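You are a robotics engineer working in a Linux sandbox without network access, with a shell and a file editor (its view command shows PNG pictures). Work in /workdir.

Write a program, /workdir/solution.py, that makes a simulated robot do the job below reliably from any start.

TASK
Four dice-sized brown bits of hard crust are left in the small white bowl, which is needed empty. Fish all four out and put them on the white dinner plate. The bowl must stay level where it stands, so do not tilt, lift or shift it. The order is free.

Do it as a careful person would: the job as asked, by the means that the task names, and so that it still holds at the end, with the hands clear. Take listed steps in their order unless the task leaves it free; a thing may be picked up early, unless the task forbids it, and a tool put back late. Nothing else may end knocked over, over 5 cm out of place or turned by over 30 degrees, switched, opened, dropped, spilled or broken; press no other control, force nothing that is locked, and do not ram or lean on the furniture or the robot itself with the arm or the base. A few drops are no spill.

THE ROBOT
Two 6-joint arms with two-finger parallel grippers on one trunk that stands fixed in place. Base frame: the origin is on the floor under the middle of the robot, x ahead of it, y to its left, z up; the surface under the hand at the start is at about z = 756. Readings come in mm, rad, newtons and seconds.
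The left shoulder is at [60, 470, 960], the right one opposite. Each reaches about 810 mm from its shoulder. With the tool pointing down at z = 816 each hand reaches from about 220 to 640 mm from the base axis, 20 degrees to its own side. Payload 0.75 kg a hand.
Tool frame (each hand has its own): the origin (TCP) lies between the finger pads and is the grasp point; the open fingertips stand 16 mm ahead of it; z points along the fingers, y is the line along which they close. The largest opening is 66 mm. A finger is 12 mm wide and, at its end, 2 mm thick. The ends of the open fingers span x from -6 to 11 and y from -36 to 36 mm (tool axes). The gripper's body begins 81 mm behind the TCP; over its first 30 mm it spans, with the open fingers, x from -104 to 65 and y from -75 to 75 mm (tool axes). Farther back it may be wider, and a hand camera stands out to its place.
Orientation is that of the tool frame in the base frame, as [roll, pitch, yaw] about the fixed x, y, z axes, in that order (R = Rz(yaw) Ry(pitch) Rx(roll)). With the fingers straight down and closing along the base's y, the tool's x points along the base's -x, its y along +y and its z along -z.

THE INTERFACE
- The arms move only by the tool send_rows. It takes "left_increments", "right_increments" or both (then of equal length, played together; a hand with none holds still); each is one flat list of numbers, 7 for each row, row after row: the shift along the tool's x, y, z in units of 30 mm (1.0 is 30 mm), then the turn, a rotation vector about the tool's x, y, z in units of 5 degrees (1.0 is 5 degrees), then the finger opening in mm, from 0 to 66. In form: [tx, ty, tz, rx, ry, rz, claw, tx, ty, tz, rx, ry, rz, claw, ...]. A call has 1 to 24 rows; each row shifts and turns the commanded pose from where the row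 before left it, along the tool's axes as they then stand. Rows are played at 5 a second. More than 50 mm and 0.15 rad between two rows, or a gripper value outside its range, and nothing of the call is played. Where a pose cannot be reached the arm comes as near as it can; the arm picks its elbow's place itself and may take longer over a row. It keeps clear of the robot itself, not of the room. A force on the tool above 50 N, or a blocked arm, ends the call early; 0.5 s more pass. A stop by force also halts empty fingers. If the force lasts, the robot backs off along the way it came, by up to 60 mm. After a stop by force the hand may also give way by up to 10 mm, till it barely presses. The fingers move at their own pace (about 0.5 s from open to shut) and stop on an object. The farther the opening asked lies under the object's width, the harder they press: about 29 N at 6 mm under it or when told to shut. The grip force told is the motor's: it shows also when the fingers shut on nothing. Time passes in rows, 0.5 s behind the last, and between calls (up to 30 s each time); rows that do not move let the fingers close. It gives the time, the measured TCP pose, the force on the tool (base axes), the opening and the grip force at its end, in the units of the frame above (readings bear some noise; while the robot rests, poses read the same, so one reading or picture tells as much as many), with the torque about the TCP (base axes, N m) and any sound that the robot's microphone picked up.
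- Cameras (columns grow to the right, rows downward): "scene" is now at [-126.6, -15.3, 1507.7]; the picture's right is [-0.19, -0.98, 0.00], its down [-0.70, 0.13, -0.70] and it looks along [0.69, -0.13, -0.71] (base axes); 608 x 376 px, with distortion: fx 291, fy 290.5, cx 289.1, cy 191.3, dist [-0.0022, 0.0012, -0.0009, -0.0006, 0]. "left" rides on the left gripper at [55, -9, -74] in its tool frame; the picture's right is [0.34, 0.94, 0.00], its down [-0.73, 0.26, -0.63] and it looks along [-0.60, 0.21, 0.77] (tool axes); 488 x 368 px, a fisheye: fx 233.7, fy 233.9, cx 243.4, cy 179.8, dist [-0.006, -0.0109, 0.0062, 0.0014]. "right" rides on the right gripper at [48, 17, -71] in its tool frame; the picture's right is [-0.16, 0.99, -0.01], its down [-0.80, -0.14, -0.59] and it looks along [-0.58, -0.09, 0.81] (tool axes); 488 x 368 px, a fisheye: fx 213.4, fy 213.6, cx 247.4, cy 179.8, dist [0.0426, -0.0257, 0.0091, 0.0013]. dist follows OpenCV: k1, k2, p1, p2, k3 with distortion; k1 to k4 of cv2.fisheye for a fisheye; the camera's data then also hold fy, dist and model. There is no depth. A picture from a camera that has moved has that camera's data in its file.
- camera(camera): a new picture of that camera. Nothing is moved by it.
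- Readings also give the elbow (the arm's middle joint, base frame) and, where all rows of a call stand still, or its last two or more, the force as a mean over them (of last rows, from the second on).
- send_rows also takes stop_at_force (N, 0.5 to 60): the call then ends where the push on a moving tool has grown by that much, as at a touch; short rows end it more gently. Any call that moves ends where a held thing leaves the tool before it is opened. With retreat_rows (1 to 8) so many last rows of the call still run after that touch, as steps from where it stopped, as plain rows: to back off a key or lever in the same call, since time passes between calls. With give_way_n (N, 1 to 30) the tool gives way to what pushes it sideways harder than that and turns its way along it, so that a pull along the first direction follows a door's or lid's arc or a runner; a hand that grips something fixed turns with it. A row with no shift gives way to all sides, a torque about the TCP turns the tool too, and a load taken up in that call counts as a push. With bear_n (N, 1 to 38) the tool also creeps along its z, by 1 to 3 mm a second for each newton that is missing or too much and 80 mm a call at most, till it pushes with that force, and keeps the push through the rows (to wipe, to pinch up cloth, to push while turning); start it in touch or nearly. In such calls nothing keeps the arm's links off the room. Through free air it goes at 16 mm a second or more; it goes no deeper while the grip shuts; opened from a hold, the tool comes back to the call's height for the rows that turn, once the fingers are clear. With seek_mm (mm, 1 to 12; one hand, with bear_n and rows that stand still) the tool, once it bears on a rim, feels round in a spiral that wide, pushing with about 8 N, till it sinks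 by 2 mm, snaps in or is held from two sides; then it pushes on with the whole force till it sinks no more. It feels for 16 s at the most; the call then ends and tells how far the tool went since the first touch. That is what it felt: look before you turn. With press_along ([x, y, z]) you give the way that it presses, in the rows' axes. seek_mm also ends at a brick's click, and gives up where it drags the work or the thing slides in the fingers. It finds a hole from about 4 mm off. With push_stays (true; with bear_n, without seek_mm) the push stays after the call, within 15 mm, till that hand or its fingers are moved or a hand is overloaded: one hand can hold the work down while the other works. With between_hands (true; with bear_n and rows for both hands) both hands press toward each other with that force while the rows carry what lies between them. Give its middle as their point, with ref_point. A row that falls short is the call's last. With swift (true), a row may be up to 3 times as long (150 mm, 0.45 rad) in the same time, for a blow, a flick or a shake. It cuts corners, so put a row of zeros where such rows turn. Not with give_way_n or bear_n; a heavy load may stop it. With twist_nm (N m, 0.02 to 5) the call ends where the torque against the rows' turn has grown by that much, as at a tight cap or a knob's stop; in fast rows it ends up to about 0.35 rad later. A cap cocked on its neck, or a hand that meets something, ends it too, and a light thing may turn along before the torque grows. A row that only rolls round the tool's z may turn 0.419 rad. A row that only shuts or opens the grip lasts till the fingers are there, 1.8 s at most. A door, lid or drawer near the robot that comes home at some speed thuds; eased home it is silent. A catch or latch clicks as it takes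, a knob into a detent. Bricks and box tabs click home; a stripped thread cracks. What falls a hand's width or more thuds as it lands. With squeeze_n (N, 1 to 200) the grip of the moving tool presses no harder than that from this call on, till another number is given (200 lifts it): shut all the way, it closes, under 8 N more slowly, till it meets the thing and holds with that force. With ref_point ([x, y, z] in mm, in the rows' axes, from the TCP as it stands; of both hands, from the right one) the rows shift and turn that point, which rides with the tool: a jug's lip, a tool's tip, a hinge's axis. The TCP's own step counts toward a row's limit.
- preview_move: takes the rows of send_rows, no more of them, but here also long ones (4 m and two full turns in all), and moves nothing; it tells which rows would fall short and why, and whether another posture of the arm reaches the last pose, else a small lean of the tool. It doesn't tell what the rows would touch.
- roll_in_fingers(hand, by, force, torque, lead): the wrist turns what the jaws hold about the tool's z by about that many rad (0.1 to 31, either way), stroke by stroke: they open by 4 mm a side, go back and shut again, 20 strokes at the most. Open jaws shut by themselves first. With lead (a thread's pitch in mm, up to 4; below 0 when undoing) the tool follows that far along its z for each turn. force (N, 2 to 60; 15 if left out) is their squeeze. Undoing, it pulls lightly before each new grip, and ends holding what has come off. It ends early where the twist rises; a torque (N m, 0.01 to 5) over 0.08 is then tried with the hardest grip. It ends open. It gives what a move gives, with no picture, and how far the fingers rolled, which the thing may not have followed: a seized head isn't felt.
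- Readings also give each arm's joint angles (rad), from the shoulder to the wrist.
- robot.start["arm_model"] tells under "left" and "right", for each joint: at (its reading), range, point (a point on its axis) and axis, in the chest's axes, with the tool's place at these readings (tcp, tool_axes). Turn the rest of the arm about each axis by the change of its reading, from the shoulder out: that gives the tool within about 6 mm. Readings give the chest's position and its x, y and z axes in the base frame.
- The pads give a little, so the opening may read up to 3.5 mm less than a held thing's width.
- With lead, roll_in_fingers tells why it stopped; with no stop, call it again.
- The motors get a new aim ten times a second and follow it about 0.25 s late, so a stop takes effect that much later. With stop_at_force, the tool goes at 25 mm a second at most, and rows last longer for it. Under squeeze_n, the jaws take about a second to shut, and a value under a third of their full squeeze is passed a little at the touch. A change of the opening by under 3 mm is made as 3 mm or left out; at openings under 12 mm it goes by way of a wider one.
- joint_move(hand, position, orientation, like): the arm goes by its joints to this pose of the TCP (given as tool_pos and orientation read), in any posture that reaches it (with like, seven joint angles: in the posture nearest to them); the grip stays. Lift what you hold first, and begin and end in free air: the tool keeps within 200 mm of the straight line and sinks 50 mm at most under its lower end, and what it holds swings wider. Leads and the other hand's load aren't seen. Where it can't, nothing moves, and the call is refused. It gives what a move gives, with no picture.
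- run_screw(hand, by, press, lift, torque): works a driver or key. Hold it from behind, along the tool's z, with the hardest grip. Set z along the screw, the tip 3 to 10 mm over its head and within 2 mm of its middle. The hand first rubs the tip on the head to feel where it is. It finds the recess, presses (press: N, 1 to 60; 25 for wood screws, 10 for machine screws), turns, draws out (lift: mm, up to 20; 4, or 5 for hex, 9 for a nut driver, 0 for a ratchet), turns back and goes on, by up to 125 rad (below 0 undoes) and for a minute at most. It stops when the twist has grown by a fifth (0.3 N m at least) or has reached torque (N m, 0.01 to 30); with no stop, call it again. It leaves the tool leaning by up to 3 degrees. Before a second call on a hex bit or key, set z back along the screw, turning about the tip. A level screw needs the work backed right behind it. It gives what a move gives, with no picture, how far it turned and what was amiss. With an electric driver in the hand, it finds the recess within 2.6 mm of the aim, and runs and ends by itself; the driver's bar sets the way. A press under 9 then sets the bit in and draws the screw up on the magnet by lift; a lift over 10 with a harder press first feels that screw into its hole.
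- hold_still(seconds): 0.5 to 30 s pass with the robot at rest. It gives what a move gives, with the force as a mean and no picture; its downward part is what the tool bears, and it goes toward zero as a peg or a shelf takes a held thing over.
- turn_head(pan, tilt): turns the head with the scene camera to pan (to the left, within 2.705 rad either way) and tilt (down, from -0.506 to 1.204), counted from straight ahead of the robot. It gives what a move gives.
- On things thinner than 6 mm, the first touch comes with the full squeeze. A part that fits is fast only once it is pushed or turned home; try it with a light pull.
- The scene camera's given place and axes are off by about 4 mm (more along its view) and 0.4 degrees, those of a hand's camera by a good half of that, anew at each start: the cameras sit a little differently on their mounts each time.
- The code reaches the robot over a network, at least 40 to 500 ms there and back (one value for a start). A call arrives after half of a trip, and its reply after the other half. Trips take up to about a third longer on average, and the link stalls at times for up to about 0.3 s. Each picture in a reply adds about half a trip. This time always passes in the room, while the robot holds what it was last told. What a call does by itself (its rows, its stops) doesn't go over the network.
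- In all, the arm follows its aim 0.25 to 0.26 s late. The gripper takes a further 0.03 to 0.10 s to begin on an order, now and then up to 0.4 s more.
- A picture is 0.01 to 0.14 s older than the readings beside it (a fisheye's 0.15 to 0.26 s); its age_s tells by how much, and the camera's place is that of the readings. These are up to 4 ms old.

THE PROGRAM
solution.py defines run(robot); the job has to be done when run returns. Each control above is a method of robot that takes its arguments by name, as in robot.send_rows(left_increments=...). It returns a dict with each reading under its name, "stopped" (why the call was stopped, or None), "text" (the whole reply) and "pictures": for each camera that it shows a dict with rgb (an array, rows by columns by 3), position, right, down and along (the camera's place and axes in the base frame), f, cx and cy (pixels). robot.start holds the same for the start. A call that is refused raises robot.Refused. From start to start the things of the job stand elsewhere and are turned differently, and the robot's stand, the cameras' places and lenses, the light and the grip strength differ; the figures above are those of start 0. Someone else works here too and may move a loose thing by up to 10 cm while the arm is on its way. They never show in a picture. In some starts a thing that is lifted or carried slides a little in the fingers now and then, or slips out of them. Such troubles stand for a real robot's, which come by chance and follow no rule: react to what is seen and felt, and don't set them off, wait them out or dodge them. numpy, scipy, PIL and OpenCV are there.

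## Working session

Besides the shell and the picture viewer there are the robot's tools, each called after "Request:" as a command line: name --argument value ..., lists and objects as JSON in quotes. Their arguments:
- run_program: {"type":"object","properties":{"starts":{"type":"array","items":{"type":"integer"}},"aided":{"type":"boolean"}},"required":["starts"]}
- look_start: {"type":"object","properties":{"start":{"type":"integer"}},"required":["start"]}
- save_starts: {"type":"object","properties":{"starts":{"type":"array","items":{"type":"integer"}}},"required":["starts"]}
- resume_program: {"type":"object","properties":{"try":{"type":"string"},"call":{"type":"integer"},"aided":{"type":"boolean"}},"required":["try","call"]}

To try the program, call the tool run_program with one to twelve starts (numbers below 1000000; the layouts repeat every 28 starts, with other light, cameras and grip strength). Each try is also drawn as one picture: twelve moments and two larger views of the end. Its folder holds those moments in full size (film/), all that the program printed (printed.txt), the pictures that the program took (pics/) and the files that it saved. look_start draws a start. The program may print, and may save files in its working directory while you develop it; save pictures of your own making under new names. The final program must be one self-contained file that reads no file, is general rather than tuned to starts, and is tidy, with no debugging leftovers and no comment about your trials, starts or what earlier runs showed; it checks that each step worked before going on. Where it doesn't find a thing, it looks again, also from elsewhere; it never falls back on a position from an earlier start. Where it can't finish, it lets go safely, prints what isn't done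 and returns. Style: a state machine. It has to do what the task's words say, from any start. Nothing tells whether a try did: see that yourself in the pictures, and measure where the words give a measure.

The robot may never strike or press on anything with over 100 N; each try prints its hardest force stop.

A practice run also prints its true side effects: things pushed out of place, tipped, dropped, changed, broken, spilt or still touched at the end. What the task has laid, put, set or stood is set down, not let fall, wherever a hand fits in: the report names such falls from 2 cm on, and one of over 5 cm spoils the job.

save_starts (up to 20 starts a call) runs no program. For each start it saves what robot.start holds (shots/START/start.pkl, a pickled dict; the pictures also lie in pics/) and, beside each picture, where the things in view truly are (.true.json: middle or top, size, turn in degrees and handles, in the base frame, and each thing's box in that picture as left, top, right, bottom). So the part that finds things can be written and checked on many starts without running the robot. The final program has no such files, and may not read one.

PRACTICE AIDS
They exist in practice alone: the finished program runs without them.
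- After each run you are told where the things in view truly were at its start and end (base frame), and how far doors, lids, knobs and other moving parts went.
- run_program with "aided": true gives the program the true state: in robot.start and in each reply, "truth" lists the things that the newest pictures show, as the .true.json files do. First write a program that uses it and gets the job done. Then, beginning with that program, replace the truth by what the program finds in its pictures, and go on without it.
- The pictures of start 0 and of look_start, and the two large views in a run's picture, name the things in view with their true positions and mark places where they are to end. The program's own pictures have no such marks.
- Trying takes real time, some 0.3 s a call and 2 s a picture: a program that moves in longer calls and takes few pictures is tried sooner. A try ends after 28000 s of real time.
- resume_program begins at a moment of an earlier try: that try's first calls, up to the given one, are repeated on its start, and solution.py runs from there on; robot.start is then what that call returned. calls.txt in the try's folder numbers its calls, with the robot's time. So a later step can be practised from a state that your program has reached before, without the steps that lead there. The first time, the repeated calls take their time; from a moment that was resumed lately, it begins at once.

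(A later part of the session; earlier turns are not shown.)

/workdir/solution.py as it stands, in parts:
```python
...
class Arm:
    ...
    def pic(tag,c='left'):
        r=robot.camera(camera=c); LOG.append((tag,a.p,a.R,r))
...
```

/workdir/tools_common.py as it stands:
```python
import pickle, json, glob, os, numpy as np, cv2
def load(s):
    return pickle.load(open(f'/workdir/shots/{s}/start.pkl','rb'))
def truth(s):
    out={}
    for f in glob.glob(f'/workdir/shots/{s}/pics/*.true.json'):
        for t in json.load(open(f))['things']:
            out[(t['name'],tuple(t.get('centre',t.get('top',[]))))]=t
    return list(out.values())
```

```bash
cd /workdir; ls runs/003_start0 runs/003_start0/*/; cat runs/003_start0/printed.txt | cut -c1-260; head -20 runs/003_start0/calls.txt | cut -c1-200
```

```text
runs/003_start0:
calls.txt
film
film.png
log.pkl
pics
printed.txt
solution.py

runs/003_start0/film/:
00_0s.png
01_7s.png
02_12s.png
03_19s.png
04_26s.png
05_32s.png
06_42s.png
07_47s.png
08_52s.png
09_58s.png
10_63s.png
11_64s.png

runs/003_start0/pics/:
000_left.json
000_left.png
000_right.json
000_right.png
000_scene.json
000_scene.png
008_left.json
008_left.png
012_left.json
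012_left.png
015_left.json
015_left.png
018_left.json
018_left.png
020_left.json
020_left.png
023_left.json
023_left.png
025_left.json
025_left.png
027_left.json
027_left.png
029_left.json
029_left.png
031_left.json
031_left.png
075_left.json
075_left.png
076_scene.json
076_scene.png
[{'name': 'crumb of crust', 'centre': [342.0, -6.0, 764.0], 'size': [17.0, 11.0, 8.0], 'yaw': -128.0, 'tilt': 0, 'foot_top_z': [761.0, 768.0]}, {'name': 'dinner plate', 'centre': [557.0, 164.0, 768.0], 'size': [181.0, 178.0, 24.0], 'yaw': 92.0, 'tilt': 0, 'foo
 t 1.2 cmd [ 308.9  174.6 1081.7] err [0.3 0.2 0. ] rot [ 0.11 -0.11  0.01] F [-2.8, 4.1, -3.2] 65.9 None []
clock: 1.2
left_tool_pos: [309.2, 174.8, 1081.7]
left_orientation: [3.131, -0.005, -3.141]
left_force: [-2.8, 4.1, -3.2]
left_mean force: [-2.04, 3.39, -2.83]
left_ft_torque: [-0.11, 0.05, -0.02]
left_opening: 65.9
left_grip_force: 0.2
left_joint angles: [0.871, 0.103, 0.0, 1.37, -0.002, 1.681, 0.869]
left_elbow: [118.1, 401.1, 1252.1]
right_tool_pos: [336.8, -108.5, 1000.6]
right_orientation: [-3.128, -0.011, -3.141]
right_force: [-5.5, -8.0, -5.7]
right_mean force: [-5.32, -7.06, -4.69]
right_ft_torque: [0.27, -0.22, 0.02]
right_opening: 65.9
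right_grip_force: 0.0
right_joint angles: [0.918, 0.354, 0.0, 1.286, 0.0, 1.52, 0.916]
right_elbow: [157.2, -342.9, 1220.9]
left joints allow a turn about the tool's z of: [3.84, -2.094]
chest position: [-0.0, 0.0, 959.9]
chest axes: [[1.0, 0.0, 0.0], [0.0, 1.0, 0.0], [0.0, 0.0, 1.0]]
head pan, tilt: [-0.187, 0.792]
 t 2.4 cmd [ 308.9  174.6 1081.7] err [0.3 0.2 0. ] rot [ 0.11 -0.11  0.01] F [-2.9, 2.8, -3.7] 65.9 None []
 t 4.3 cmd [ 323.   73. 1000.] err [0.2 2.4 2.1] rot [0.49 0.   0.21] F [-9.2, 14.7, -5.0] 65.9 None []
clock: 4.3
left_tool_pos: [323.2, 75.4, 1002.1]
left_orientation: [3.133, 0.0, -3.138]
left_force: [-9.2, 14.7, -5.0]
left_ft_torque: [0.33, 0.18, -0.04]
left_opening: 65.9
left_grip_force: 0.2
left_joint angles: [0.984, 0.417, 0.0, 1.182, -0.003, 1.55, 0.986]
left_elbow: [157.1, 324.0, 1210.0]
right_tool_pos: [336.8, -108.5, 1000.6]
right_orientation: [-3.128, -0.011, -3.141]
right_force: [-7.0, -7.8, -4.7]
right_ft_torque: [0.29, -0.25, 0.01]
right_opening: 65.9
right_grip_force: 0.1
right_joint angles: [0.918, 0.354, 0.0, 1.286, 0.0, 1.52, 0.916]
right_elbow: [157.2, -342.9, 1220.9]
left joints allow a turn about the tool's z of: [4.014, -1.92]
chest position: [-0.0, 0.0, 959.9]
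chest axes: [[1.0, 0.0, 0.0], [0.0, 1.0, 0.0], [0.0, 0.0, 1.0]]
head pan, tilt: [-0.187, 0.792]
 t 7.1 cmd [ 300. -350. 1060.] err [ 3.3  3.7 -1.2] rot [0.34 0.23 0.11] F [11.7, 7.5, 4.7] 65.9 None []
z t 9.5 cmd [323.  13. 950.] err [2.3 2.2 2.8] rot [ 0.   -0.24  0.57] F [-11.7, 19.8, -5.3] 65.9 None []
 t 11.0 cmd [323.  13. 950.] err [2.4 1.6 2.1] rot [ 0.   -0.24  0.52] F [-11.2, 22.2, -4.8] 65.9 None []
z t 12.2 cmd [323.  13. 900.] err [ 3.7 -1.3  6.9] rot [-0.24 -0.38  0.29] F [1.8, -1.9, 5.2] 65.9 None []
 t 13.6 cmd [323.  13. 900.] err [ 3.7 -1.3  5.3] rot [-0.24 -0.38  0.29] F [1.7, -1.0, 6.1] 65.9 None []
z t 14.9 cmd [323.  13. 860.] err [ 2.9 -0.8  5.7] rot [-0.24 -0.38  0.29] F [2.0, -3.3, 4.4] 65.9 None []
 t 16.3 cmd [323.  13. 860.] err [ 2.9 -0.6  4.6] rot [-0.24 -0.38  0.29] F [1.0, 0.4, 4.4] 65.9 None []
yaw t 18.9 cmd [323.  13. 860.] err [ 3.1 -0.8  4.3] rot [-0.21 -0.63 -0.01] F [3.9, -3.6, 5.6] 65.9 None []
yaw t 23.4 cmd [323.  13. 860.] err [ 2.7 -0.9  3.2] rot [-0.3  -0.53  0.18] F [3.3, -4.5, 3.2] 65.9 None []
yaw t 26.1 cmd [323.  13. 860.] err [ 1.7 -0.4  2.9] rot [-0.1  -0.29 -0.4 ] F [0.3, 0.8, 3.0] 65.9 None []
claw t 27.3 cmd [323.  13. 860.] err [ 1.7 -0.4  2.9] rot [-0.05 -0.26  0.  ] F [-3.4, 5.9, 2.9] 40.2 None []
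claw t 28.5 cmd [323.  13. 860.] err [ 1.7 -0.4  2.9] rot [-0.05 -0.26  0.  ] F [-3.5, 5.3, 1.4] 25.0 None []
claw t 29.8 cmd [323.  13. 860.] err [ 1.7 -0.4  2.9] rot [-0.05 -0.26  0.  ] F [-2.6, 6.6, 1.4] 12.1 None []
claw t 31.0 cmd [323.  13. 860.] err [ 1.7 -0.4  2.9] rot [-0.05 -0.26  0.  ] F [-2.7, 7.1, 2.2] 0.0 None []
small t 32.0 cmd [325.  13. 860.] err [-0.2 -0.2  2. ] rot [ 0.   -0.24  0.  ] F [-11.2, 18.4, -0.8] 0.0 None []
small t 32.8 cmd [327.  13. 860.] err [-0.5 -0.8  1.5] rot [ 0.1  -0.18 -0.11] F [-11.2, 18.8, 0.0] 0.0 None []
small t 33.7 cmd [329.  13. 860.] err [-0.2 -0.5  2.4] rot [ 0.1  -0.18 -0.11] F [-12.0, 19.1, -0.4] 0.0 None []
small t 34.5 cmd [331.  13. 860.] err [-0.1 -1.5  2.4] rot [ 0.   -0.24 -0.11] F [-11.7, 18.2, -0.2] 0.0 None []
small t 35.3 cmd [333.  13. 860.] err [-0.8 -1.   2.6] rot [ 0.   -0.24 -0.11] F [-12.0, 17.7, -1.2] 0.0 None []
small t 36.2 cmd [335.  13. 860.] err [-1.7 -1.   2.5] rot [ 0.   -0.24 -0.11] F [-12.4, 18.4, -1.4] 0.0 None []
small t 37.0 cmd [333.  13. 860.] err [ 0.3 -1.   2.5] rot [ 0.   -0.24 -0.11] F [-9.8, 15.1, -0.4] 0.0 None []
small t 37.9 cmd [331.  13. 860.] err [ 2.2 -0.5  1.8] rot [ 0.2  -0.12 -0.11] F [5.0, -5.8, 3.8] 0.0 None []
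small t 38.7 cmd [329.  13. 860.] err [ 2.4 -0.3  0.7] rot [ 0.25 -0.09 -0.11] F [5.7, -8.2, 3.3] 0.0 None []
small t 39.5 cmd [327.  13. 860.] err [ 2.1  0.3 -1.4] rot [ 0.55  0.08 -0.12] F [6.8, -9.1, 2.2] 0.0 None []
small t 40.4 cmd [325.  13. 860.] err [ 2.3  0.5 -3.6] rot [ 0.7   0.16 -0.  ] F [4.0, -5.5, 1.2] 0.0 None []
small t 41.2 cmd [323.  13. 860.] err [ 2.   0.8 -5.6] rot [ 0.9   0.28 -0.  ] F [7.8, -12.4, 1.8] 0.0 None []
small t 42.0 cmd [323.  15. 860.] err [ 1.4 -0.3 -7. ] rot [ 1.    0.34 -0.  ] F [8.9, -13.8, 0.0] 0.0 None []
small t 42.9 cmd [323.  17. 860.] err [  0.3   0.1 -11. ] rot [ 1.39  0.56 -0.06] F [10.3, -17.1, -2.3] 0.0 None []
small t 43.7 cmd [323.  19. 860.] err [ -0.6   0.4 -15. ] rot [ 1.61  0.76 -0.12] F [10.6, -20.5, -2.1] 0.0 None []
small t 44.5 cmd [323.  21. 860.] err [ -1.    0.7 -16. ] rot [ 1.84  0.82 -0.12] F [12.2, -21.6, -3.8] 0.0 None []
small t 45.4 cmd [323.  23. 860.] err [ -1.5   0.5 -16.3] rot [ 1.84  0.82 -0.12] F [11.3, -20.8, -2.8] 0.0 None []
small t 46.2 cmd [323.  25. 860.] err [ -1.4   0.6 -15.4] rot [ 1.84  0.82 -0.12] F [11.7, -20.4, -3.5] 0.0 None []
small t 47.1 cmd [323.  23. 860.] err [ -1.4   2.7 -15.4] rot [ 1.84  0.82 -0.12] F [3.3, -5.5, -5.9] 0.0 None []
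small t 47.9 cmd [323.  21. 860.] err [ -0.6   3.2 -14.1] rot [ 1.69  0.73 -0.12] F [-2.8, 5.2, -5.4] 0.0 None []
small t 49.0 cmd [323.  19. 860.] err [  0.1   4.  -12.1] rot [ 1.49  0.62 -0.12] F [-3.1, 5.9, -5.2] 0.0 None []
small t 49.8 cmd [323.  17. 860.] err [ 1.5  2.8 -7.7] rot [ 1.    0.34 -0.06] F [-5.0, 11.2, -4.6] 0.0 None []
small t 50.6 cmd [323.  15. 860.] err [ 1.8  2.4 -4.5] rot [ 0.65  0.14 -0.06] F [-6.3, 12.8, -2.9] 0.0 None []
small t 51.5 cmd [323.  13. 860.] err [ 2.4  1.8 -0.1] rot [ 0.3  -0.06 -0.  ] F [-9.0, 16.6, -1.4] 0.0 None []
small t 52.3 cmd [323.  13. 862.] err [ 1.7  1.6 -1.9] rot [ 0.35 -0.04 -0.  ] F [-6.6, 11.1, -2.1] 0.0 None []
small t 53.1 cmd [323.  13. 864.] err [ 1.5  2.  -3.3] rot [ 0.55  0.08 -0.  ] F [-7.8, 14.7, -2.0] 0.0 None []
small t 54.0 cmd [323.  13. 866.] err [ 1.6  1.9 -4.1] rot [ 0.65  0.14 -0.  ] F [-8.0, 14.2, -2.9] 0.0 None []
small t 54.8 cmd [323.  13. 868.] err [ 1.2  2.  -5.1] rot [ 0.7   0.16 -0.06] F [-7.2, 13.9, -3.5] 0.0 None []
small t 55.6 cmd [323.  13. 870.] err [ 1.   2.4 -7.1] rot [ 0.8   0.22 -0.  ] F [-4.3, 6.9, -2.1] 0.0 None []
small t 56.4 cmd [323.  13. 872.] err [ 1.2  2.  -7.1] rot [ 0.9   0.28 -0.  ] F [-4.8, 10.5, -2.7] 0.0 None []
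small t 57.3 cmd [323.  13. 870.] err [ 1.2  2.  -5. ] rot [ 0.9   0.28 -0.  ] F [-4.6, 10.7, -1.5] 0.0 None []
small t 58.1 cmd [323.  13. 868.] err [ 1.5  1.6 -3. ] rot [ 0.8   0.22 -0.  ] F [-2.3, 7.0, 0.8] 0.0 None []
small t 58.9 cmd [323.  13. 866.] err [ 2.1  0.3 -1.1] rot [ 0.45  0.02 -0.  ] F [3.7, -5.4, 3.3] 0.0 None []
small t 59.8 cmd [323.  13. 864.] err [2.5 0.1 0.2] rot [ 0.25 -0.09 -0.  ] F [4.7, -6.8, 3.2] 0.0 None []
small t 60.6 cmd [323.  13. 862.] err [ 2.7 -0.3  2.1] rot [ 0.2  -0.12 -0.  ] F [3.0, -4.5, 3.1] 0.0 None []
small t 61.5 cmd [323.  13. 860.] err [ 2.7 -0.5  4. ] rot [ 0.1  -0.18 -0.  ] F [0.5, 0.1, 4.2] 0.0 None []
 t 62.5 cmd [323.  13. 820.] err [ 3.5 -1.7  7. ] rot [-0.39 -0.46  0.  ] F [2.2, -3.2, 6.2] 19.9 None []
 t 64.3 cmd [323.  13. 900.] err [ -0.1   2.9 -20.7] rot [1.94 0.88 0.11] F [0.6, -0.1, -8.7] 19.9 None []
1 1.2 s send_rows
2 2.4 s send_rows
3 4.3 s send_rows
4 7.1 s send_rows
5 9.5 s send_rows
6 11.0 s send_rows
7 11.1 s camera
8 12.2 s send_rows
9 13.6 s send_rows
10 13.8 s camera
11 14.9 s send_rows
12 16.3 s send_rows
13 16.4 s camera
14 18.9 s send_rows
15 19.1 s camera
16 23.4 s send_rows
17 23.5 s camera
18 26.1 s send_rows
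19 26.2 s camera
20 27.3 s send_rows
```

View /workdir/runs/003_start0/film.png

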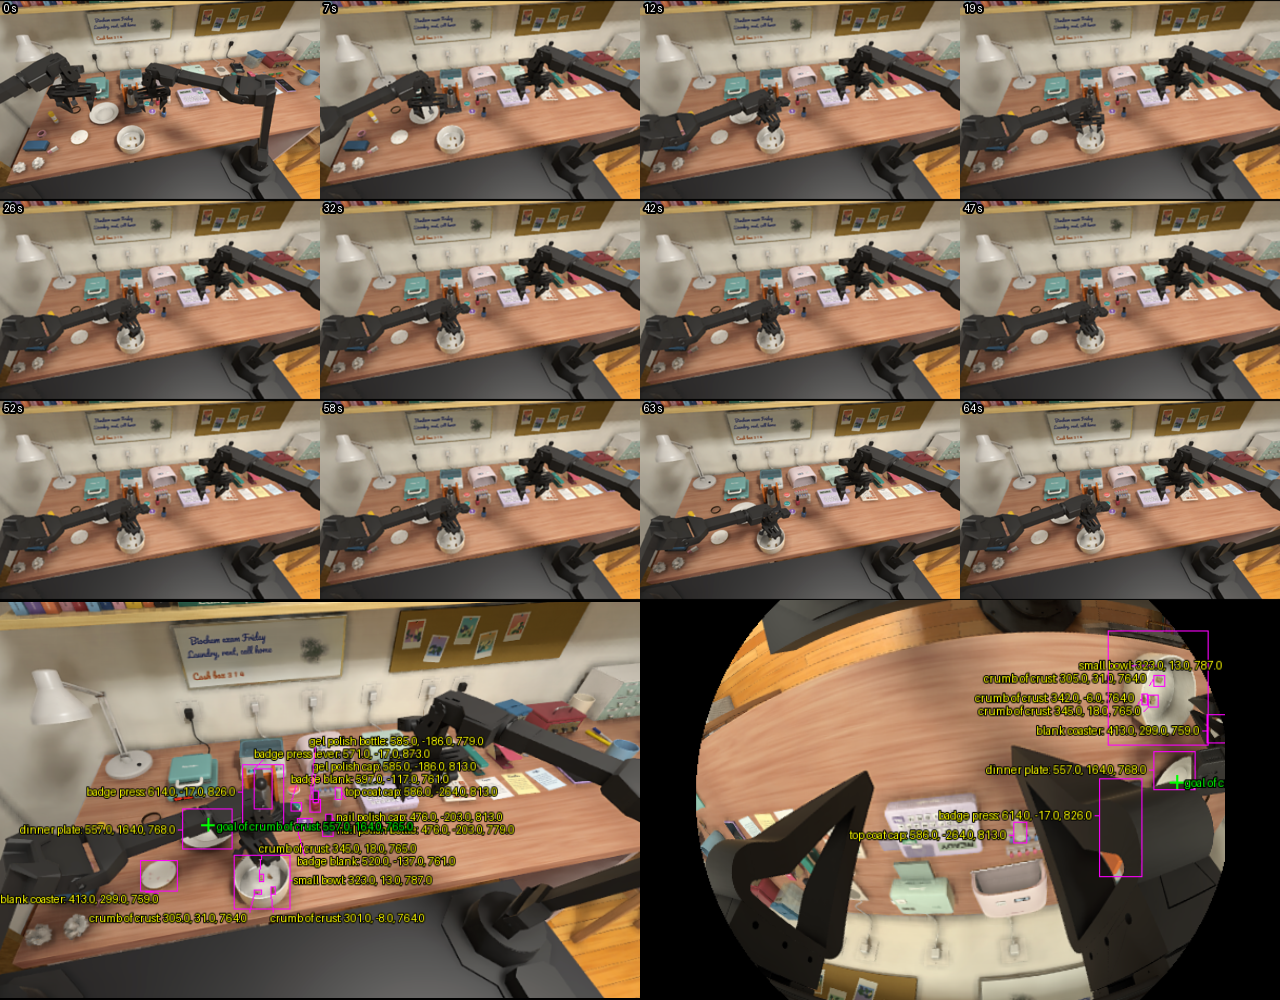

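```bash
cd /workdir; cat > kin.py <<'E'
import numpy as np
from scipy.spatial.transform import Rotation as Rot
J=[0,1,3,4,5,6]
class Kin:
    def __init__(s,start,h):
        m=start['arm_model'][h]; s.at=np.array(m['at'])[J]; s.pt=np.array(m['point'])[J]; ax=np.array(m['axis'])[J]; s.ax=ax/np.linalg.norm(ax,axis=1)[:,None]
        s.tcp=np.array(m['tcp']); s.R0=Rot.from_matrix(np.array(m['tool_axes']).T).as_matrix(); s.c=np.array(start['chest position']); s.rng=np.array(m['range'])[J]
    def fk(s,q,jac=False):
        R=np.eye(3); t=np.zeros(3); P=[];A=[]
        for i in range(6):
            P.append(R@s.pt[i]+t); A.append(R@s.ax[i])
            Ri=Rot.from_rotvec(s.ax[i]*(q[i]-s.at[i])).as_matrix()
            t=t+R@(s.pt[i]-Ri@s.pt[i]); R=R@Ri
        p=R@s.tcp+t
        if jac: return p+s.c,R@s.R0,np.array([np.r_[np.cross(a,p-o),a] for o,a in zip(P,A)]).T
        return p+s.c,R@s.R0
    def ik(s,p,R,q):
        q=np.array(q,float)
        for i in range(50):
            a,b,Jm=s.fk(q,True); e=np.r_[p-a,Rot.from_matrix(R@b.T).as_rotvec()]
            d=np.linalg.solve(Jm,e); q+=d*min(1,0.3/max(1e-9,abs(d).max()))
            if abs(d).max()<1e-6:break
        return q
def pose(r,h): return np.array(r[h+'_tool_pos'],float), Rot.from_euler('xyz',r[h+'_orientation']).as_matrix()
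E
python3 -c "
from tools_common import *; from kin import *
np.set_printoptions(precision=1,suppress=True,linewidth=200)
L=pickle.load(open('runs/003_start0/log.pkl','rb')); K=Kin(load(0),'left')
ims=[]
qp=None
for tag,p,R,r in L:
    if r.get('pictures'):
        if 'left' in r['pictures']: ims.append(cv2.putText(r['pictures']['left']['rgb'].copy(),tag,(5,25),0,0.7,(255,255,0),2))
        continue
    if p[1]<-300: continue
    q=np.array(r['left_joint angles'])[J]; a,b=K.fk(q); mp,mR=pose(r,'left')
    qc=K.ik(p,R,q)
    print(tag,'fkerr',a-mp,'dqcmd',(qc-qp)*1000 if qp is not None else '','qerr',(q-qc)*1000); qp=qc
print(list(L[6][3].keys()), list(L[5][3].keys()))
while len(ims)%4: ims.append(ims[0]*0)
cv2.imwrite('pics/a.png',np.vstack([np.hstack(ims[i:i+4]) for i in range(0,len(ims),4)])[...,::-1])
"
```

```text
 fkerr [-0.1  0.1 -0. ] dqcmd  qerr [ 0.5  0.3 -0.4 -2.4  0.9 -1.3]
 fkerr [-0.1  0.1 -0. ] dqcmd [0. 0. 0. 0. 0. 0.] qerr [ 0.5  0.3 -0.4 -2.4  0.9 -1.3]
 fkerr [ 0.  -0.1 -0.3] dqcmd [ 115.   316.2 -185.4    0.2 -142.   114.6] qerr [-1.5 -1.9 -3.  -3.7 11.9  1.2]
z fkerr [-0.  -0.1 -1. ] dqcmd [  63.1  224.8 -210.2   -0.7  -14.2 -985.5] qerr [-4.6 -4.6  2.2 -3.   1.1  3.7]
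 fkerr [ 0.2 -0.1 -0.5] dqcmd [-0. -0.  0.  0. -0. -0.] qerr [-4.6 -2.6 -0.8 -3.   1.1  3.7]
z fkerr [-0.2  0.2  0.2] dqcmd [   0.    26.6  120.9    0.  -147.5    0. ] qerr [ -3.6  -0.3 -23.7  -3.   16.6   2.7]
 fkerr [ 0.1 -0.3 -0.3] dqcmd [ 0.  0. -0.  0.  0.  0.] qerr [ -3.6   3.7 -23.7  -3.   12.6   2.7]
z fkerr [ 0.3  0.3 -0.3] dqcmd [   0.    39.9   65.1    0.  -105.1    0. ] qerr [ -3.6  -3.2 -12.8  -3.    9.7   2.7]
 fkerr [ 0.4 -0.1 -0.3] dqcmd [ 0.  0. -0. -0.  0.  0.] qerr [ -3.6  -1.2 -12.8  -3.    7.7   2.7]
yaw fkerr [-0.1  0.  -0.6] dqcmd [  -0.2   -0.     0.1    0.7   -0.4 1046.8] qerr [ -1.4  -1.2 -10.8  -7.7   5.1  -1.1]
yaw fkerr [-0.2 -0.1 -0.6] dqcmd [    0.2    -0.2     0.4    -1.5    -0.2 -2093.7] qerr [-1.7 -0.9 -7.3 -4.3  0.3  3.6]
yaw fkerr [ 0.1  0.1 -0.3] dqcmd [  -0.1    0.3   -0.5    0.7    0.6 1046.9] qerr [-1.6 -1.2 -6.8 -3.   4.7 -8.3]
claw fkerr [ 0.1  0.1 -0.3] dqcmd [-0. -0.  0.  0. -0. -0.] qerr [-1.6 -1.2 -6.8 -3.   4.7 -1.3]
claw fkerr [ 0.1  0.1 -0.3] dqcmd [0. 0. 0. 0. 0. 0.] qerr [-1.6 -1.2 -6.8 -3.   4.7 -1.3]
claw fkerr [ 0.1  0.1 -0.3] dqcmd [0. 0. 0. 0. 0. 0.] qerr [-1.6 -1.2 -6.8 -3.   4.7 -1.3]
claw fkerr [ 0.1  0.1 -0.3] dqcmd [0. 0. 0. 0. 0. 0.] qerr [-1.6 -1.2 -6.8 -3.   4.7 -1.3]
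small fkerr [-0.1  0.  -0.4] dqcmd [-3.3  3.8 -7.  -0.   3.2 -3.3] qerr [ 1.7 -2.  -1.8 -3.   3.5  2. ]
small fkerr [-0.1 -0.1 -0.5] dqcmd [-3.3  3.9 -7.1 -0.   3.3 -3.3] qerr [ 2.9  1.1 -5.7 -3.   5.2  2.2]
small fkerr [-0.6 -0.3 -0.4] dqcmd [-3.3  3.9 -7.2 -0.   3.3 -3.3] qerr [ 3.2 -0.8 -5.5 -3.   6.9  1.5]
small fkerr [ 0.1  0.1 -0.4] dqcmd [-3.2  3.9 -7.3 -0.   3.3 -3.2] qerr [  2.4   2.3 -11.2  -3.    8.6   1.7]
small fkerr [-0.5 -0.6 -0. ] dqcmd [-3.2  4.  -7.4 -0.   3.4 -3.2] qerr [ 4.7 -1.7 -5.8 -3.   5.2  3. ]
small fkerr [-0.7 -0.1 -0.4] dqcmd [-3.2  4.  -7.5 -0.   3.4 -3.2] qerr [ 5.9 -3.7 -0.3 -3.   3.8  4.2]
small fkerr [-0.7 -0.1 -0.4] dqcmd [ 3.2 -4.   7.5  0.  -3.4  3.2] qerr [ 2.7  0.3 -7.8 -3.   7.2  1. ]
small fkerr [-0.8 -0.1 -0.3] dqcmd [ 3.2 -4.   7.4  0.  -3.4  3.2] qerr [ -0.6   4.3 -13.2  -3.   10.6  -2.3]
small fkerr [-0.2 -0.4 -0.1] dqcmd [ 3.2 -3.9  7.3  0.  -3.3  3.2] qerr [ -1.8   8.2 -17.5  -3.   11.9  -1.5]
small fkerr [-0.2 -0.3  0. ] dqcmd [ 3.3 -3.9  7.2  0.  -3.3  3.3] qerr [ -2.1  12.1 -17.7  -3.   14.2  -2.8]
small fkerr [ 0.1 -0.   0.2] dqcmd [ 3.3 -3.9  7.1  0.  -3.3  3.3] qerr [ -3.3  16.  -17.8  -3.   13.5  -3. ]
small fkerr [0.3 0.1 0.2] dqcmd [ 3.3 -3.8  7.   0.  -3.2  3.3] qerr [ -3.6  19.8 -17.8  -3.   13.7  -2.3]
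small fkerr [ 0.6 -0.2  0.2] dqcmd [-1.9 -6.6 12.  -0.  -5.5 -1.9] qerr [ -1.7  26.4 -24.8  -3.   15.2  -0.4]
small fkerr [ 0.1  0.1 -0.3] dqcmd [-1.9 -6.5 11.9 -0.  -5.4 -1.9] qerr [  0.2  33.8 -22.7  -3.   15.6   1.5]
small fkerr [-0.2 -0.1 -0.2] dqcmd [-1.9 -6.4 11.8 -0.  -5.3 -1.9] qerr [  2.1  40.3 -20.5  -3.   11.9   1.4]
small fkerr [-0.5 -0.1 -0.2] dqcmd [-1.9 -6.3 11.6 -0.  -5.3 -1.9] qerr [  3.1  41.6 -19.1  -3.   12.2   1.4]
small fkerr [ 0.1 -0.  -0.1] dqcmd [-1.9 -6.3 11.5 -0.  -5.2 -1.9] qerr [  3.   42.9 -20.6  -3.   13.4   3.3]
small fkerr [-0.1 -0.  -0.7] dqcmd [-2.  -6.2 11.3 -0.  -5.1 -2. ] qerr [  3.   42.1 -19.9  -3.   13.5   2.3]
small fkerr [-0.1 -0.1 -0.7] dqcmd [  2.    6.2 -11.3   0.    5.1   2. ] qerr [ 1.  35.9 -8.6 -3.   8.4  0.3]
small fkerr [-0.3  0.4 -0.6] dqcmd [  1.9   6.3 -11.5   0.    5.2   1.9] qerr [-0.9 29.6 -2.1 -3.   5.2 -1.6]
small fkerr [-0.2  0.3 -0.7] dqcmd [  1.9   6.3 -11.6   0.    5.3   1.9] qerr [-2.9 23.3  2.5 -3.   2.9 -3.6]
small fkerr [ 0.2  0.4 -0.6] dqcmd [  1.9   6.4 -11.8   0.    5.3   1.9] qerr [-4.8 16.8 -1.7 -3.   3.6 -4.5]
small fkerr [-0.7 -0.4 -0.4] dqcmd [  1.9   6.5 -11.9   0.    5.4   1.9] qerr [-2.7 10.4 -1.8 -3.   3.2 -2.4]
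small fkerr [-0.6 -0.  -0.8] dqcmd [  1.9   6.6 -12.    0.    5.5   1.9] qerr [-3.6  3.8 -3.8 -3.   6.7 -4.3]
small fkerr [ 0.3 -0.2 -0.4] dqcmd [-0.  -2.3 -2.7 -0.   5.  -0. ] qerr [-3.6  6.1 -3.1 -3.   2.7 -2.3]
small fkerr [ 0.1  0.2 -0.8] dqcmd [-0.  -2.3 -2.7 -0.   5.  -0. ] qerr [-3.6  8.5 -1.4 -3.   3.6 -2.3]
small fkerr [0.1 0.  0.3] dqcmd [-0.  -2.3 -2.8 -0.   5.1 -0. ] qerr [-3.6  8.7 -2.6 -3.   3.6 -2.3]
small fkerr [0.5 0.1 0.1] dqcmd [-0.  -2.2 -2.9 -0.   5.1 -0. ] qerr [-3.6 11.  -2.7 -3.   3.5 -2.3]
small fkerr [0.3 0.4 0.1] dqcmd [-0.  -2.2 -2.9 -0.   5.1 -0. ] qerr [-3.6 13.2  0.2 -3.   2.4 -2.3]
small fkerr [0.4 0.2 0.1] dqcmd [-0.  -2.2 -3.  -0.   5.1 -0. ] qerr [-3.6 15.3 -3.8 -3.   4.2 -2.3]
small fkerr [0.4 0.2 0. ] dqcmd [ 0.   2.2  3.   0.  -5.1  0. ] qerr [-3.6 13.2 -6.8 -3.   9.4 -2.3]
small fkerr [0.3 0.3 0. ] dqcmd [ 0.   2.2  2.9  0.  -5.1  0. ] qerr [-3.6 11.  -9.7 -3.  12.5 -2.3]
small fkerr [0.4 0.4 0.1] dqcmd [ 0.   2.2  2.9  0.  -5.1  0. ] qerr [ -3.6   8.7 -12.6  -3.   10.6  -2.3]
small fkerr [ 0.2  0.1 -0.5] dqcmd [ 0.   2.3  2.8  0.  -5.1  0. ] qerr [ -3.6   8.5 -14.4  -3.   10.6  -2.3]
small fkerr [ 0.2  0.2 -0.4] dqcmd [ 0.   2.3  2.7  0.  -5.   0. ] qerr [ -3.6   6.1 -17.1  -3.   13.7  -2.3]
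small fkerr [ 0.4  0.  -0.3] dqcmd [ 0.   2.3  2.7  0.  -5.   0. ] qerr [ -3.6   3.8 -19.8  -3.   16.7  -2.3]
 fkerr [ 0.5 -0.3 -0.2] dqcmd [  0.   53.5  41.8   0.  -95.3   0. ] qerr [ -3.6  -4.7 -15.6  -3.    9.   -1.3]
 fkerr [ 0.2 -0.2  0.2] dqcmd [  -0.   -93.4 -106.9   -0.   200.3   -0. ] qerr [-1.6 38.7  0.3 -3.  -2.4  0.7]
['stopped', 'text', 'taken', 'truth', 'pictures'] ['stopped', 'text', 'clock', 'left_tool_pos', 'left_orientation', 'left_force', 'left_mean force', 'left_ft_torque', 'left_opening', 'left_grip_force', 'left_joint angles', 'left_elbow', 'right_tool_pos', 'right_orientation', 'right_force', 'right_mean force', 'right_ft_torque', 'right_opening', 'right_grip_force', 'right_joint angles', 'right_elbow', "left joints allow a turn about the tool's z of", 'chest position', 'chest axes', 'head pan, tilt', 'truth', 'pictures']
```

View /workdir/pics/a.png

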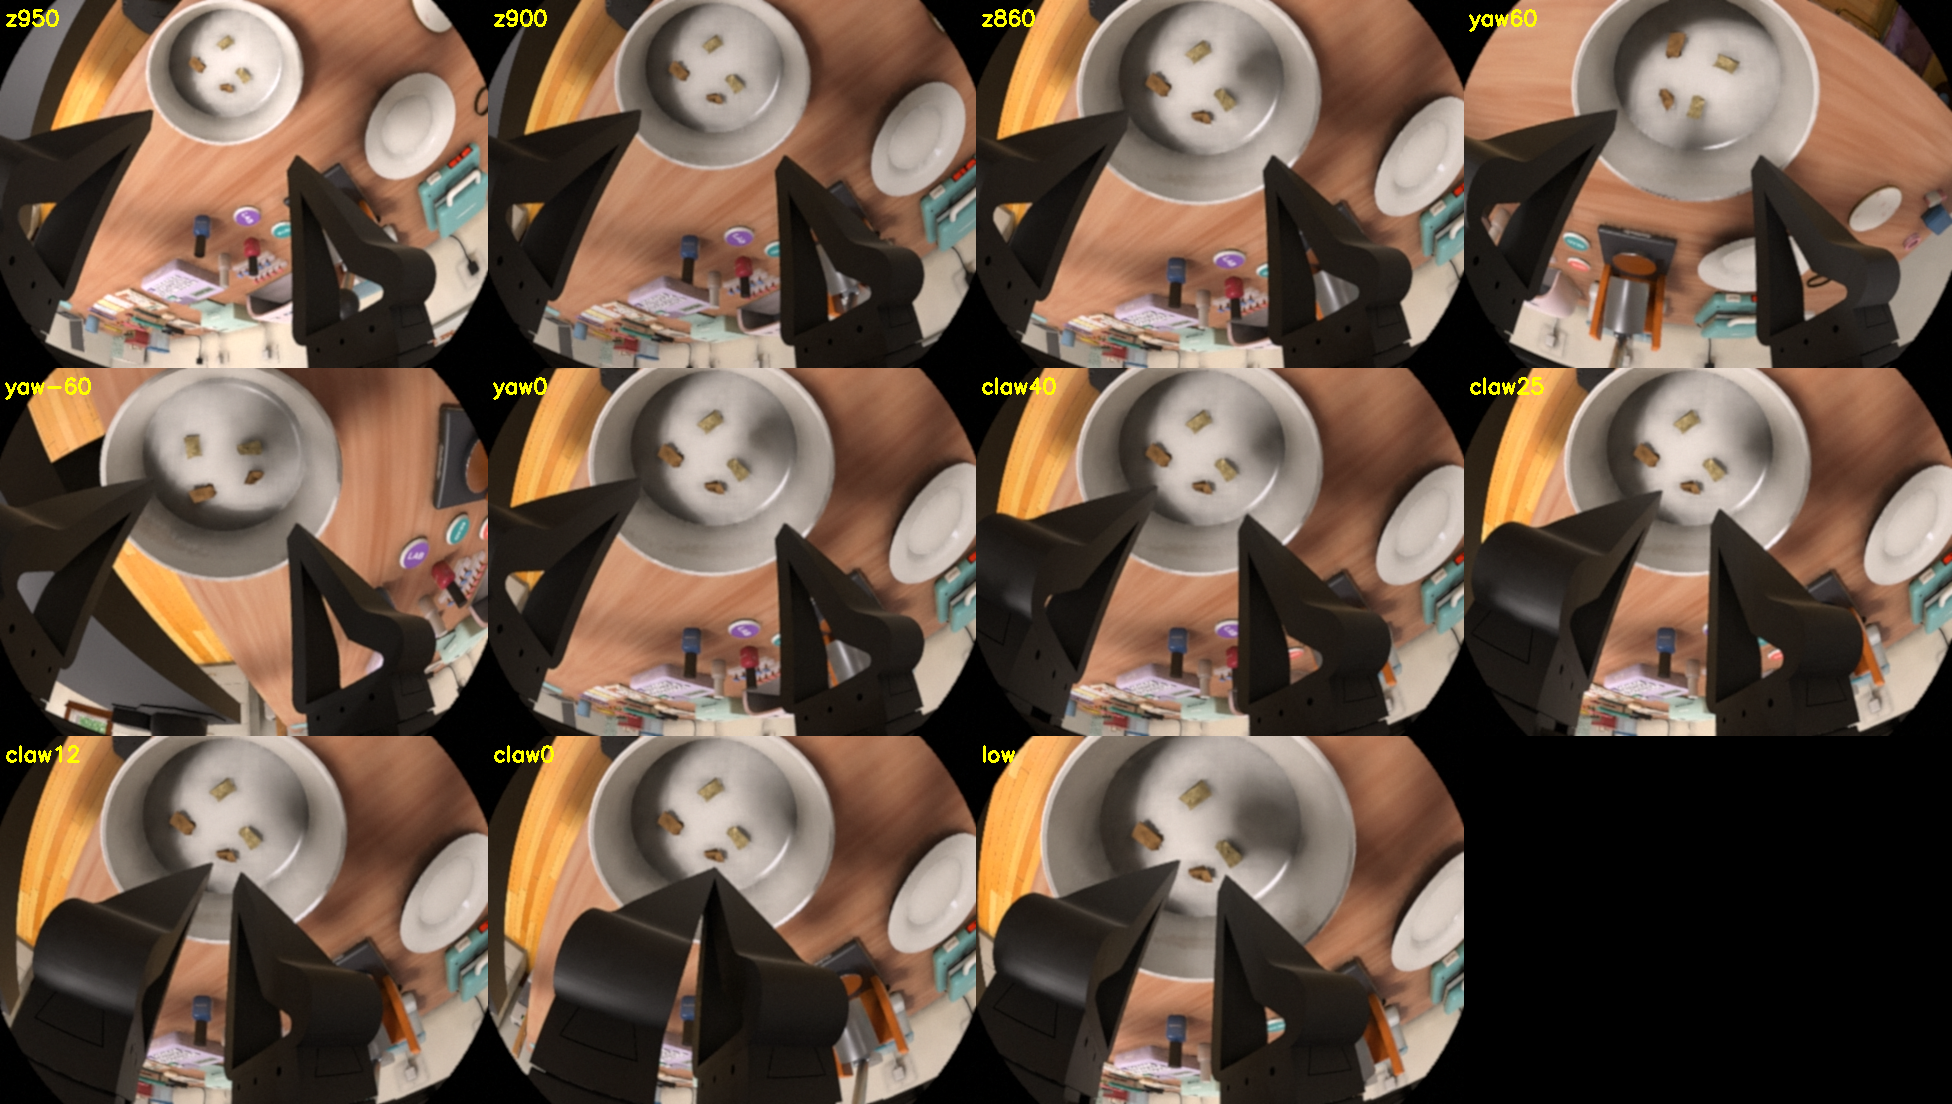

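```bash
cd /workdir; cat > cam.py <<'E'
import numpy as np, cv2
class Cam:
    def __init__(s,pic):
        s.rgb=pic['rgb']; s.p=np.array(pic['position'],float)
        M=np.array([pic['right'],pic['down'],pic['along']],float).T
        u,_,vt=np.linalg.svd(M); s.R=u@vt
        s.f=np.array([pic['f'],pic.get('fy',pic['f'])]); s.c=np.array([pic['cx'],pic['cy']]); s.k=np.array(pic.get('dist',[0]*5),float); s.fish=pic.get('model')=='fisheye'
    def proj_cam(s,X):
        k=s.k
        if s.fish:
            r=np.hypot(X[...,0],X[...,1])+1e-9; t=np.arctan2(r,X[...,2]); t2=t*t
            d=t*(1+t2*(k[0]+t2*(k[1]+t2*(k[2]+t2*k[3]))))
            return X[...,:2]*(d/r)[...,None]*s.f+s.c
        x=X[...,0]/X[...,2]; y=X[...,1]/X[...,2]; r2=x*x+y*y; g=1+r2*(k[0]+r2*(k[1]+r2*k[4]))
        return np.stack([x*g+2*k[2]*x*y+k[3]*(r2+2*x*x),y*g+k[2]*(r2+2*y*y)+2*k[3]*x*y],-1)*s.f+s.c
    def proj(s,X): return s.proj_cam((np.asarray(X,float)-s.p)@s.R)
    def ray_cam(s,uv):
        m=(np.asarray(uv,float)-s.c)/s.f; k=s.k
        if s.fish:
            d=np.linalg.norm(m,axis=-1)+1e-9; t=d.copy()
            for i in range(10):
                t2=t*t; t=d/(1+t2*(k[0]+t2*(k[1]+t2*(k[2]+t2*k[3]))))
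            return np.concatenate([m*(np.sin(t)/d)[...,None],np.cos(t)[...,None]],-1)
        v=np.concatenate([m,np.ones(m.shape[:-1]+(1,))],-1)
        for i in range(5): v[...,:2]+=m-(s.proj_cam(v)-s.c)/s.f
        return v/np.linalg.norm(v,axis=-1,keepdims=True)
    def ray(s,uv): return s.ray_cam(uv)@s.R.T
    def on(s,uv,z):
        d=s.ray(uv); return s.p+d*((z-s.p[2])/d[...,2])[...,None]
def circle(c,r,z,n=90):
    a=np.linspace(0,2*np.pi,n,endpoint=False); return np.stack([c[0]+r*np.cos(a),c[1]+r*np.sin(a),np.full(n,z)],-1)
def dots(im,uv,sc,col):
    for u in np.atleast_2d(uv):
        if np.all(np.abs(u)<5000): cv2.circle(im,tuple(np.round((u+.5)*sc-.5).astype(int).tolist()),1,col,-1)
E
python3 -c "
from tools_common import *; from kin import *; from cam import *
L=pickle.load(open('runs/003_start0/log.pkl','rb'))
T=truth(0); ims=[]
for tag,p,R,r in L:
    if not r.get('pictures'): last=r; continue
    if tag not in ('z950','z860','yaw60','yaw-60','low','claw0'): continue
    c=Cam(r['pictures']['left']); im=cv2.resize(c.rgb,None,fx=2,fy=2,interpolation=cv2.INTER_CUBIC)
    for t in T:
        if 'crumb' in t['name'] or 'cap' in t['name'] or 'blank' in t['name']: dots(im,c.proj(t['centre']),2,(255,0,0))
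        if t['name'] in('small bowl','dinner plate'): dots(im,c.proj(circle(t['centre'],np.mean(t['size'][:2])/2,t['foot_top_z'][1])),2,(0,255,0))
    mp,mR=pose(last,'left'); o=last['left_opening']/2
    dots(im,c.proj(mp+np.array([[x,y,z] for x in (-6,0,6) for y in (-o,o) for z in (0,16)])@mR.T),2,(0,255,255))
    ims.append(im[:560])
print(r['text'],r.get('taken'))
cv2.imwrite('pics/a.png',np.vstack([np.hstack(ims[i:i+2]) for i in range(0,len(ims),2)])[...,::-1])
"
```

```text
clock: 64.3
left_tool_pos: [322.9, 15.9, 879.3]
left_orientation: [3.138, -0.037, 2.095]
left_force: [0.6, -0.1, -8.7]
left_ft_torque: [-0.3, -0.12, -0.02]
left_opening: 19.9
left_grip_force: 0.0
left_joint angles: [1.047, 0.709, 0.0, 1.096, -0.003, 1.374, 0.0]
left_elbow: [180.0, 262.1, 1149.0]
right_tool_pos: [303.1, -346.8, 1058.8]
right_orientation: [-3.135, -0.015, 3.142]
right_force: [12.1, 8.1, 3.9]
right_ft_torque: [0.09, -0.34, -0.03]
right_opening: 65.9
right_grip_force: 0.0
right_joint angles: [0.468, -0.276, 0.0, 1.866, 0.002, 1.567, 0.466]
right_elbow: [37.9, -481.0, 1264.9]
left joints allow a turn about the tool's z of: [2.967, -2.967]
chest position: [-0.0, 0.0, 959.9]
chest axes: [[1.0, 0.0, 0.0], [0.0, 1.0, 0.0], [0.0, 0.0, 1.0]]
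head pan, tilt: [-0.187, 0.792] None
```

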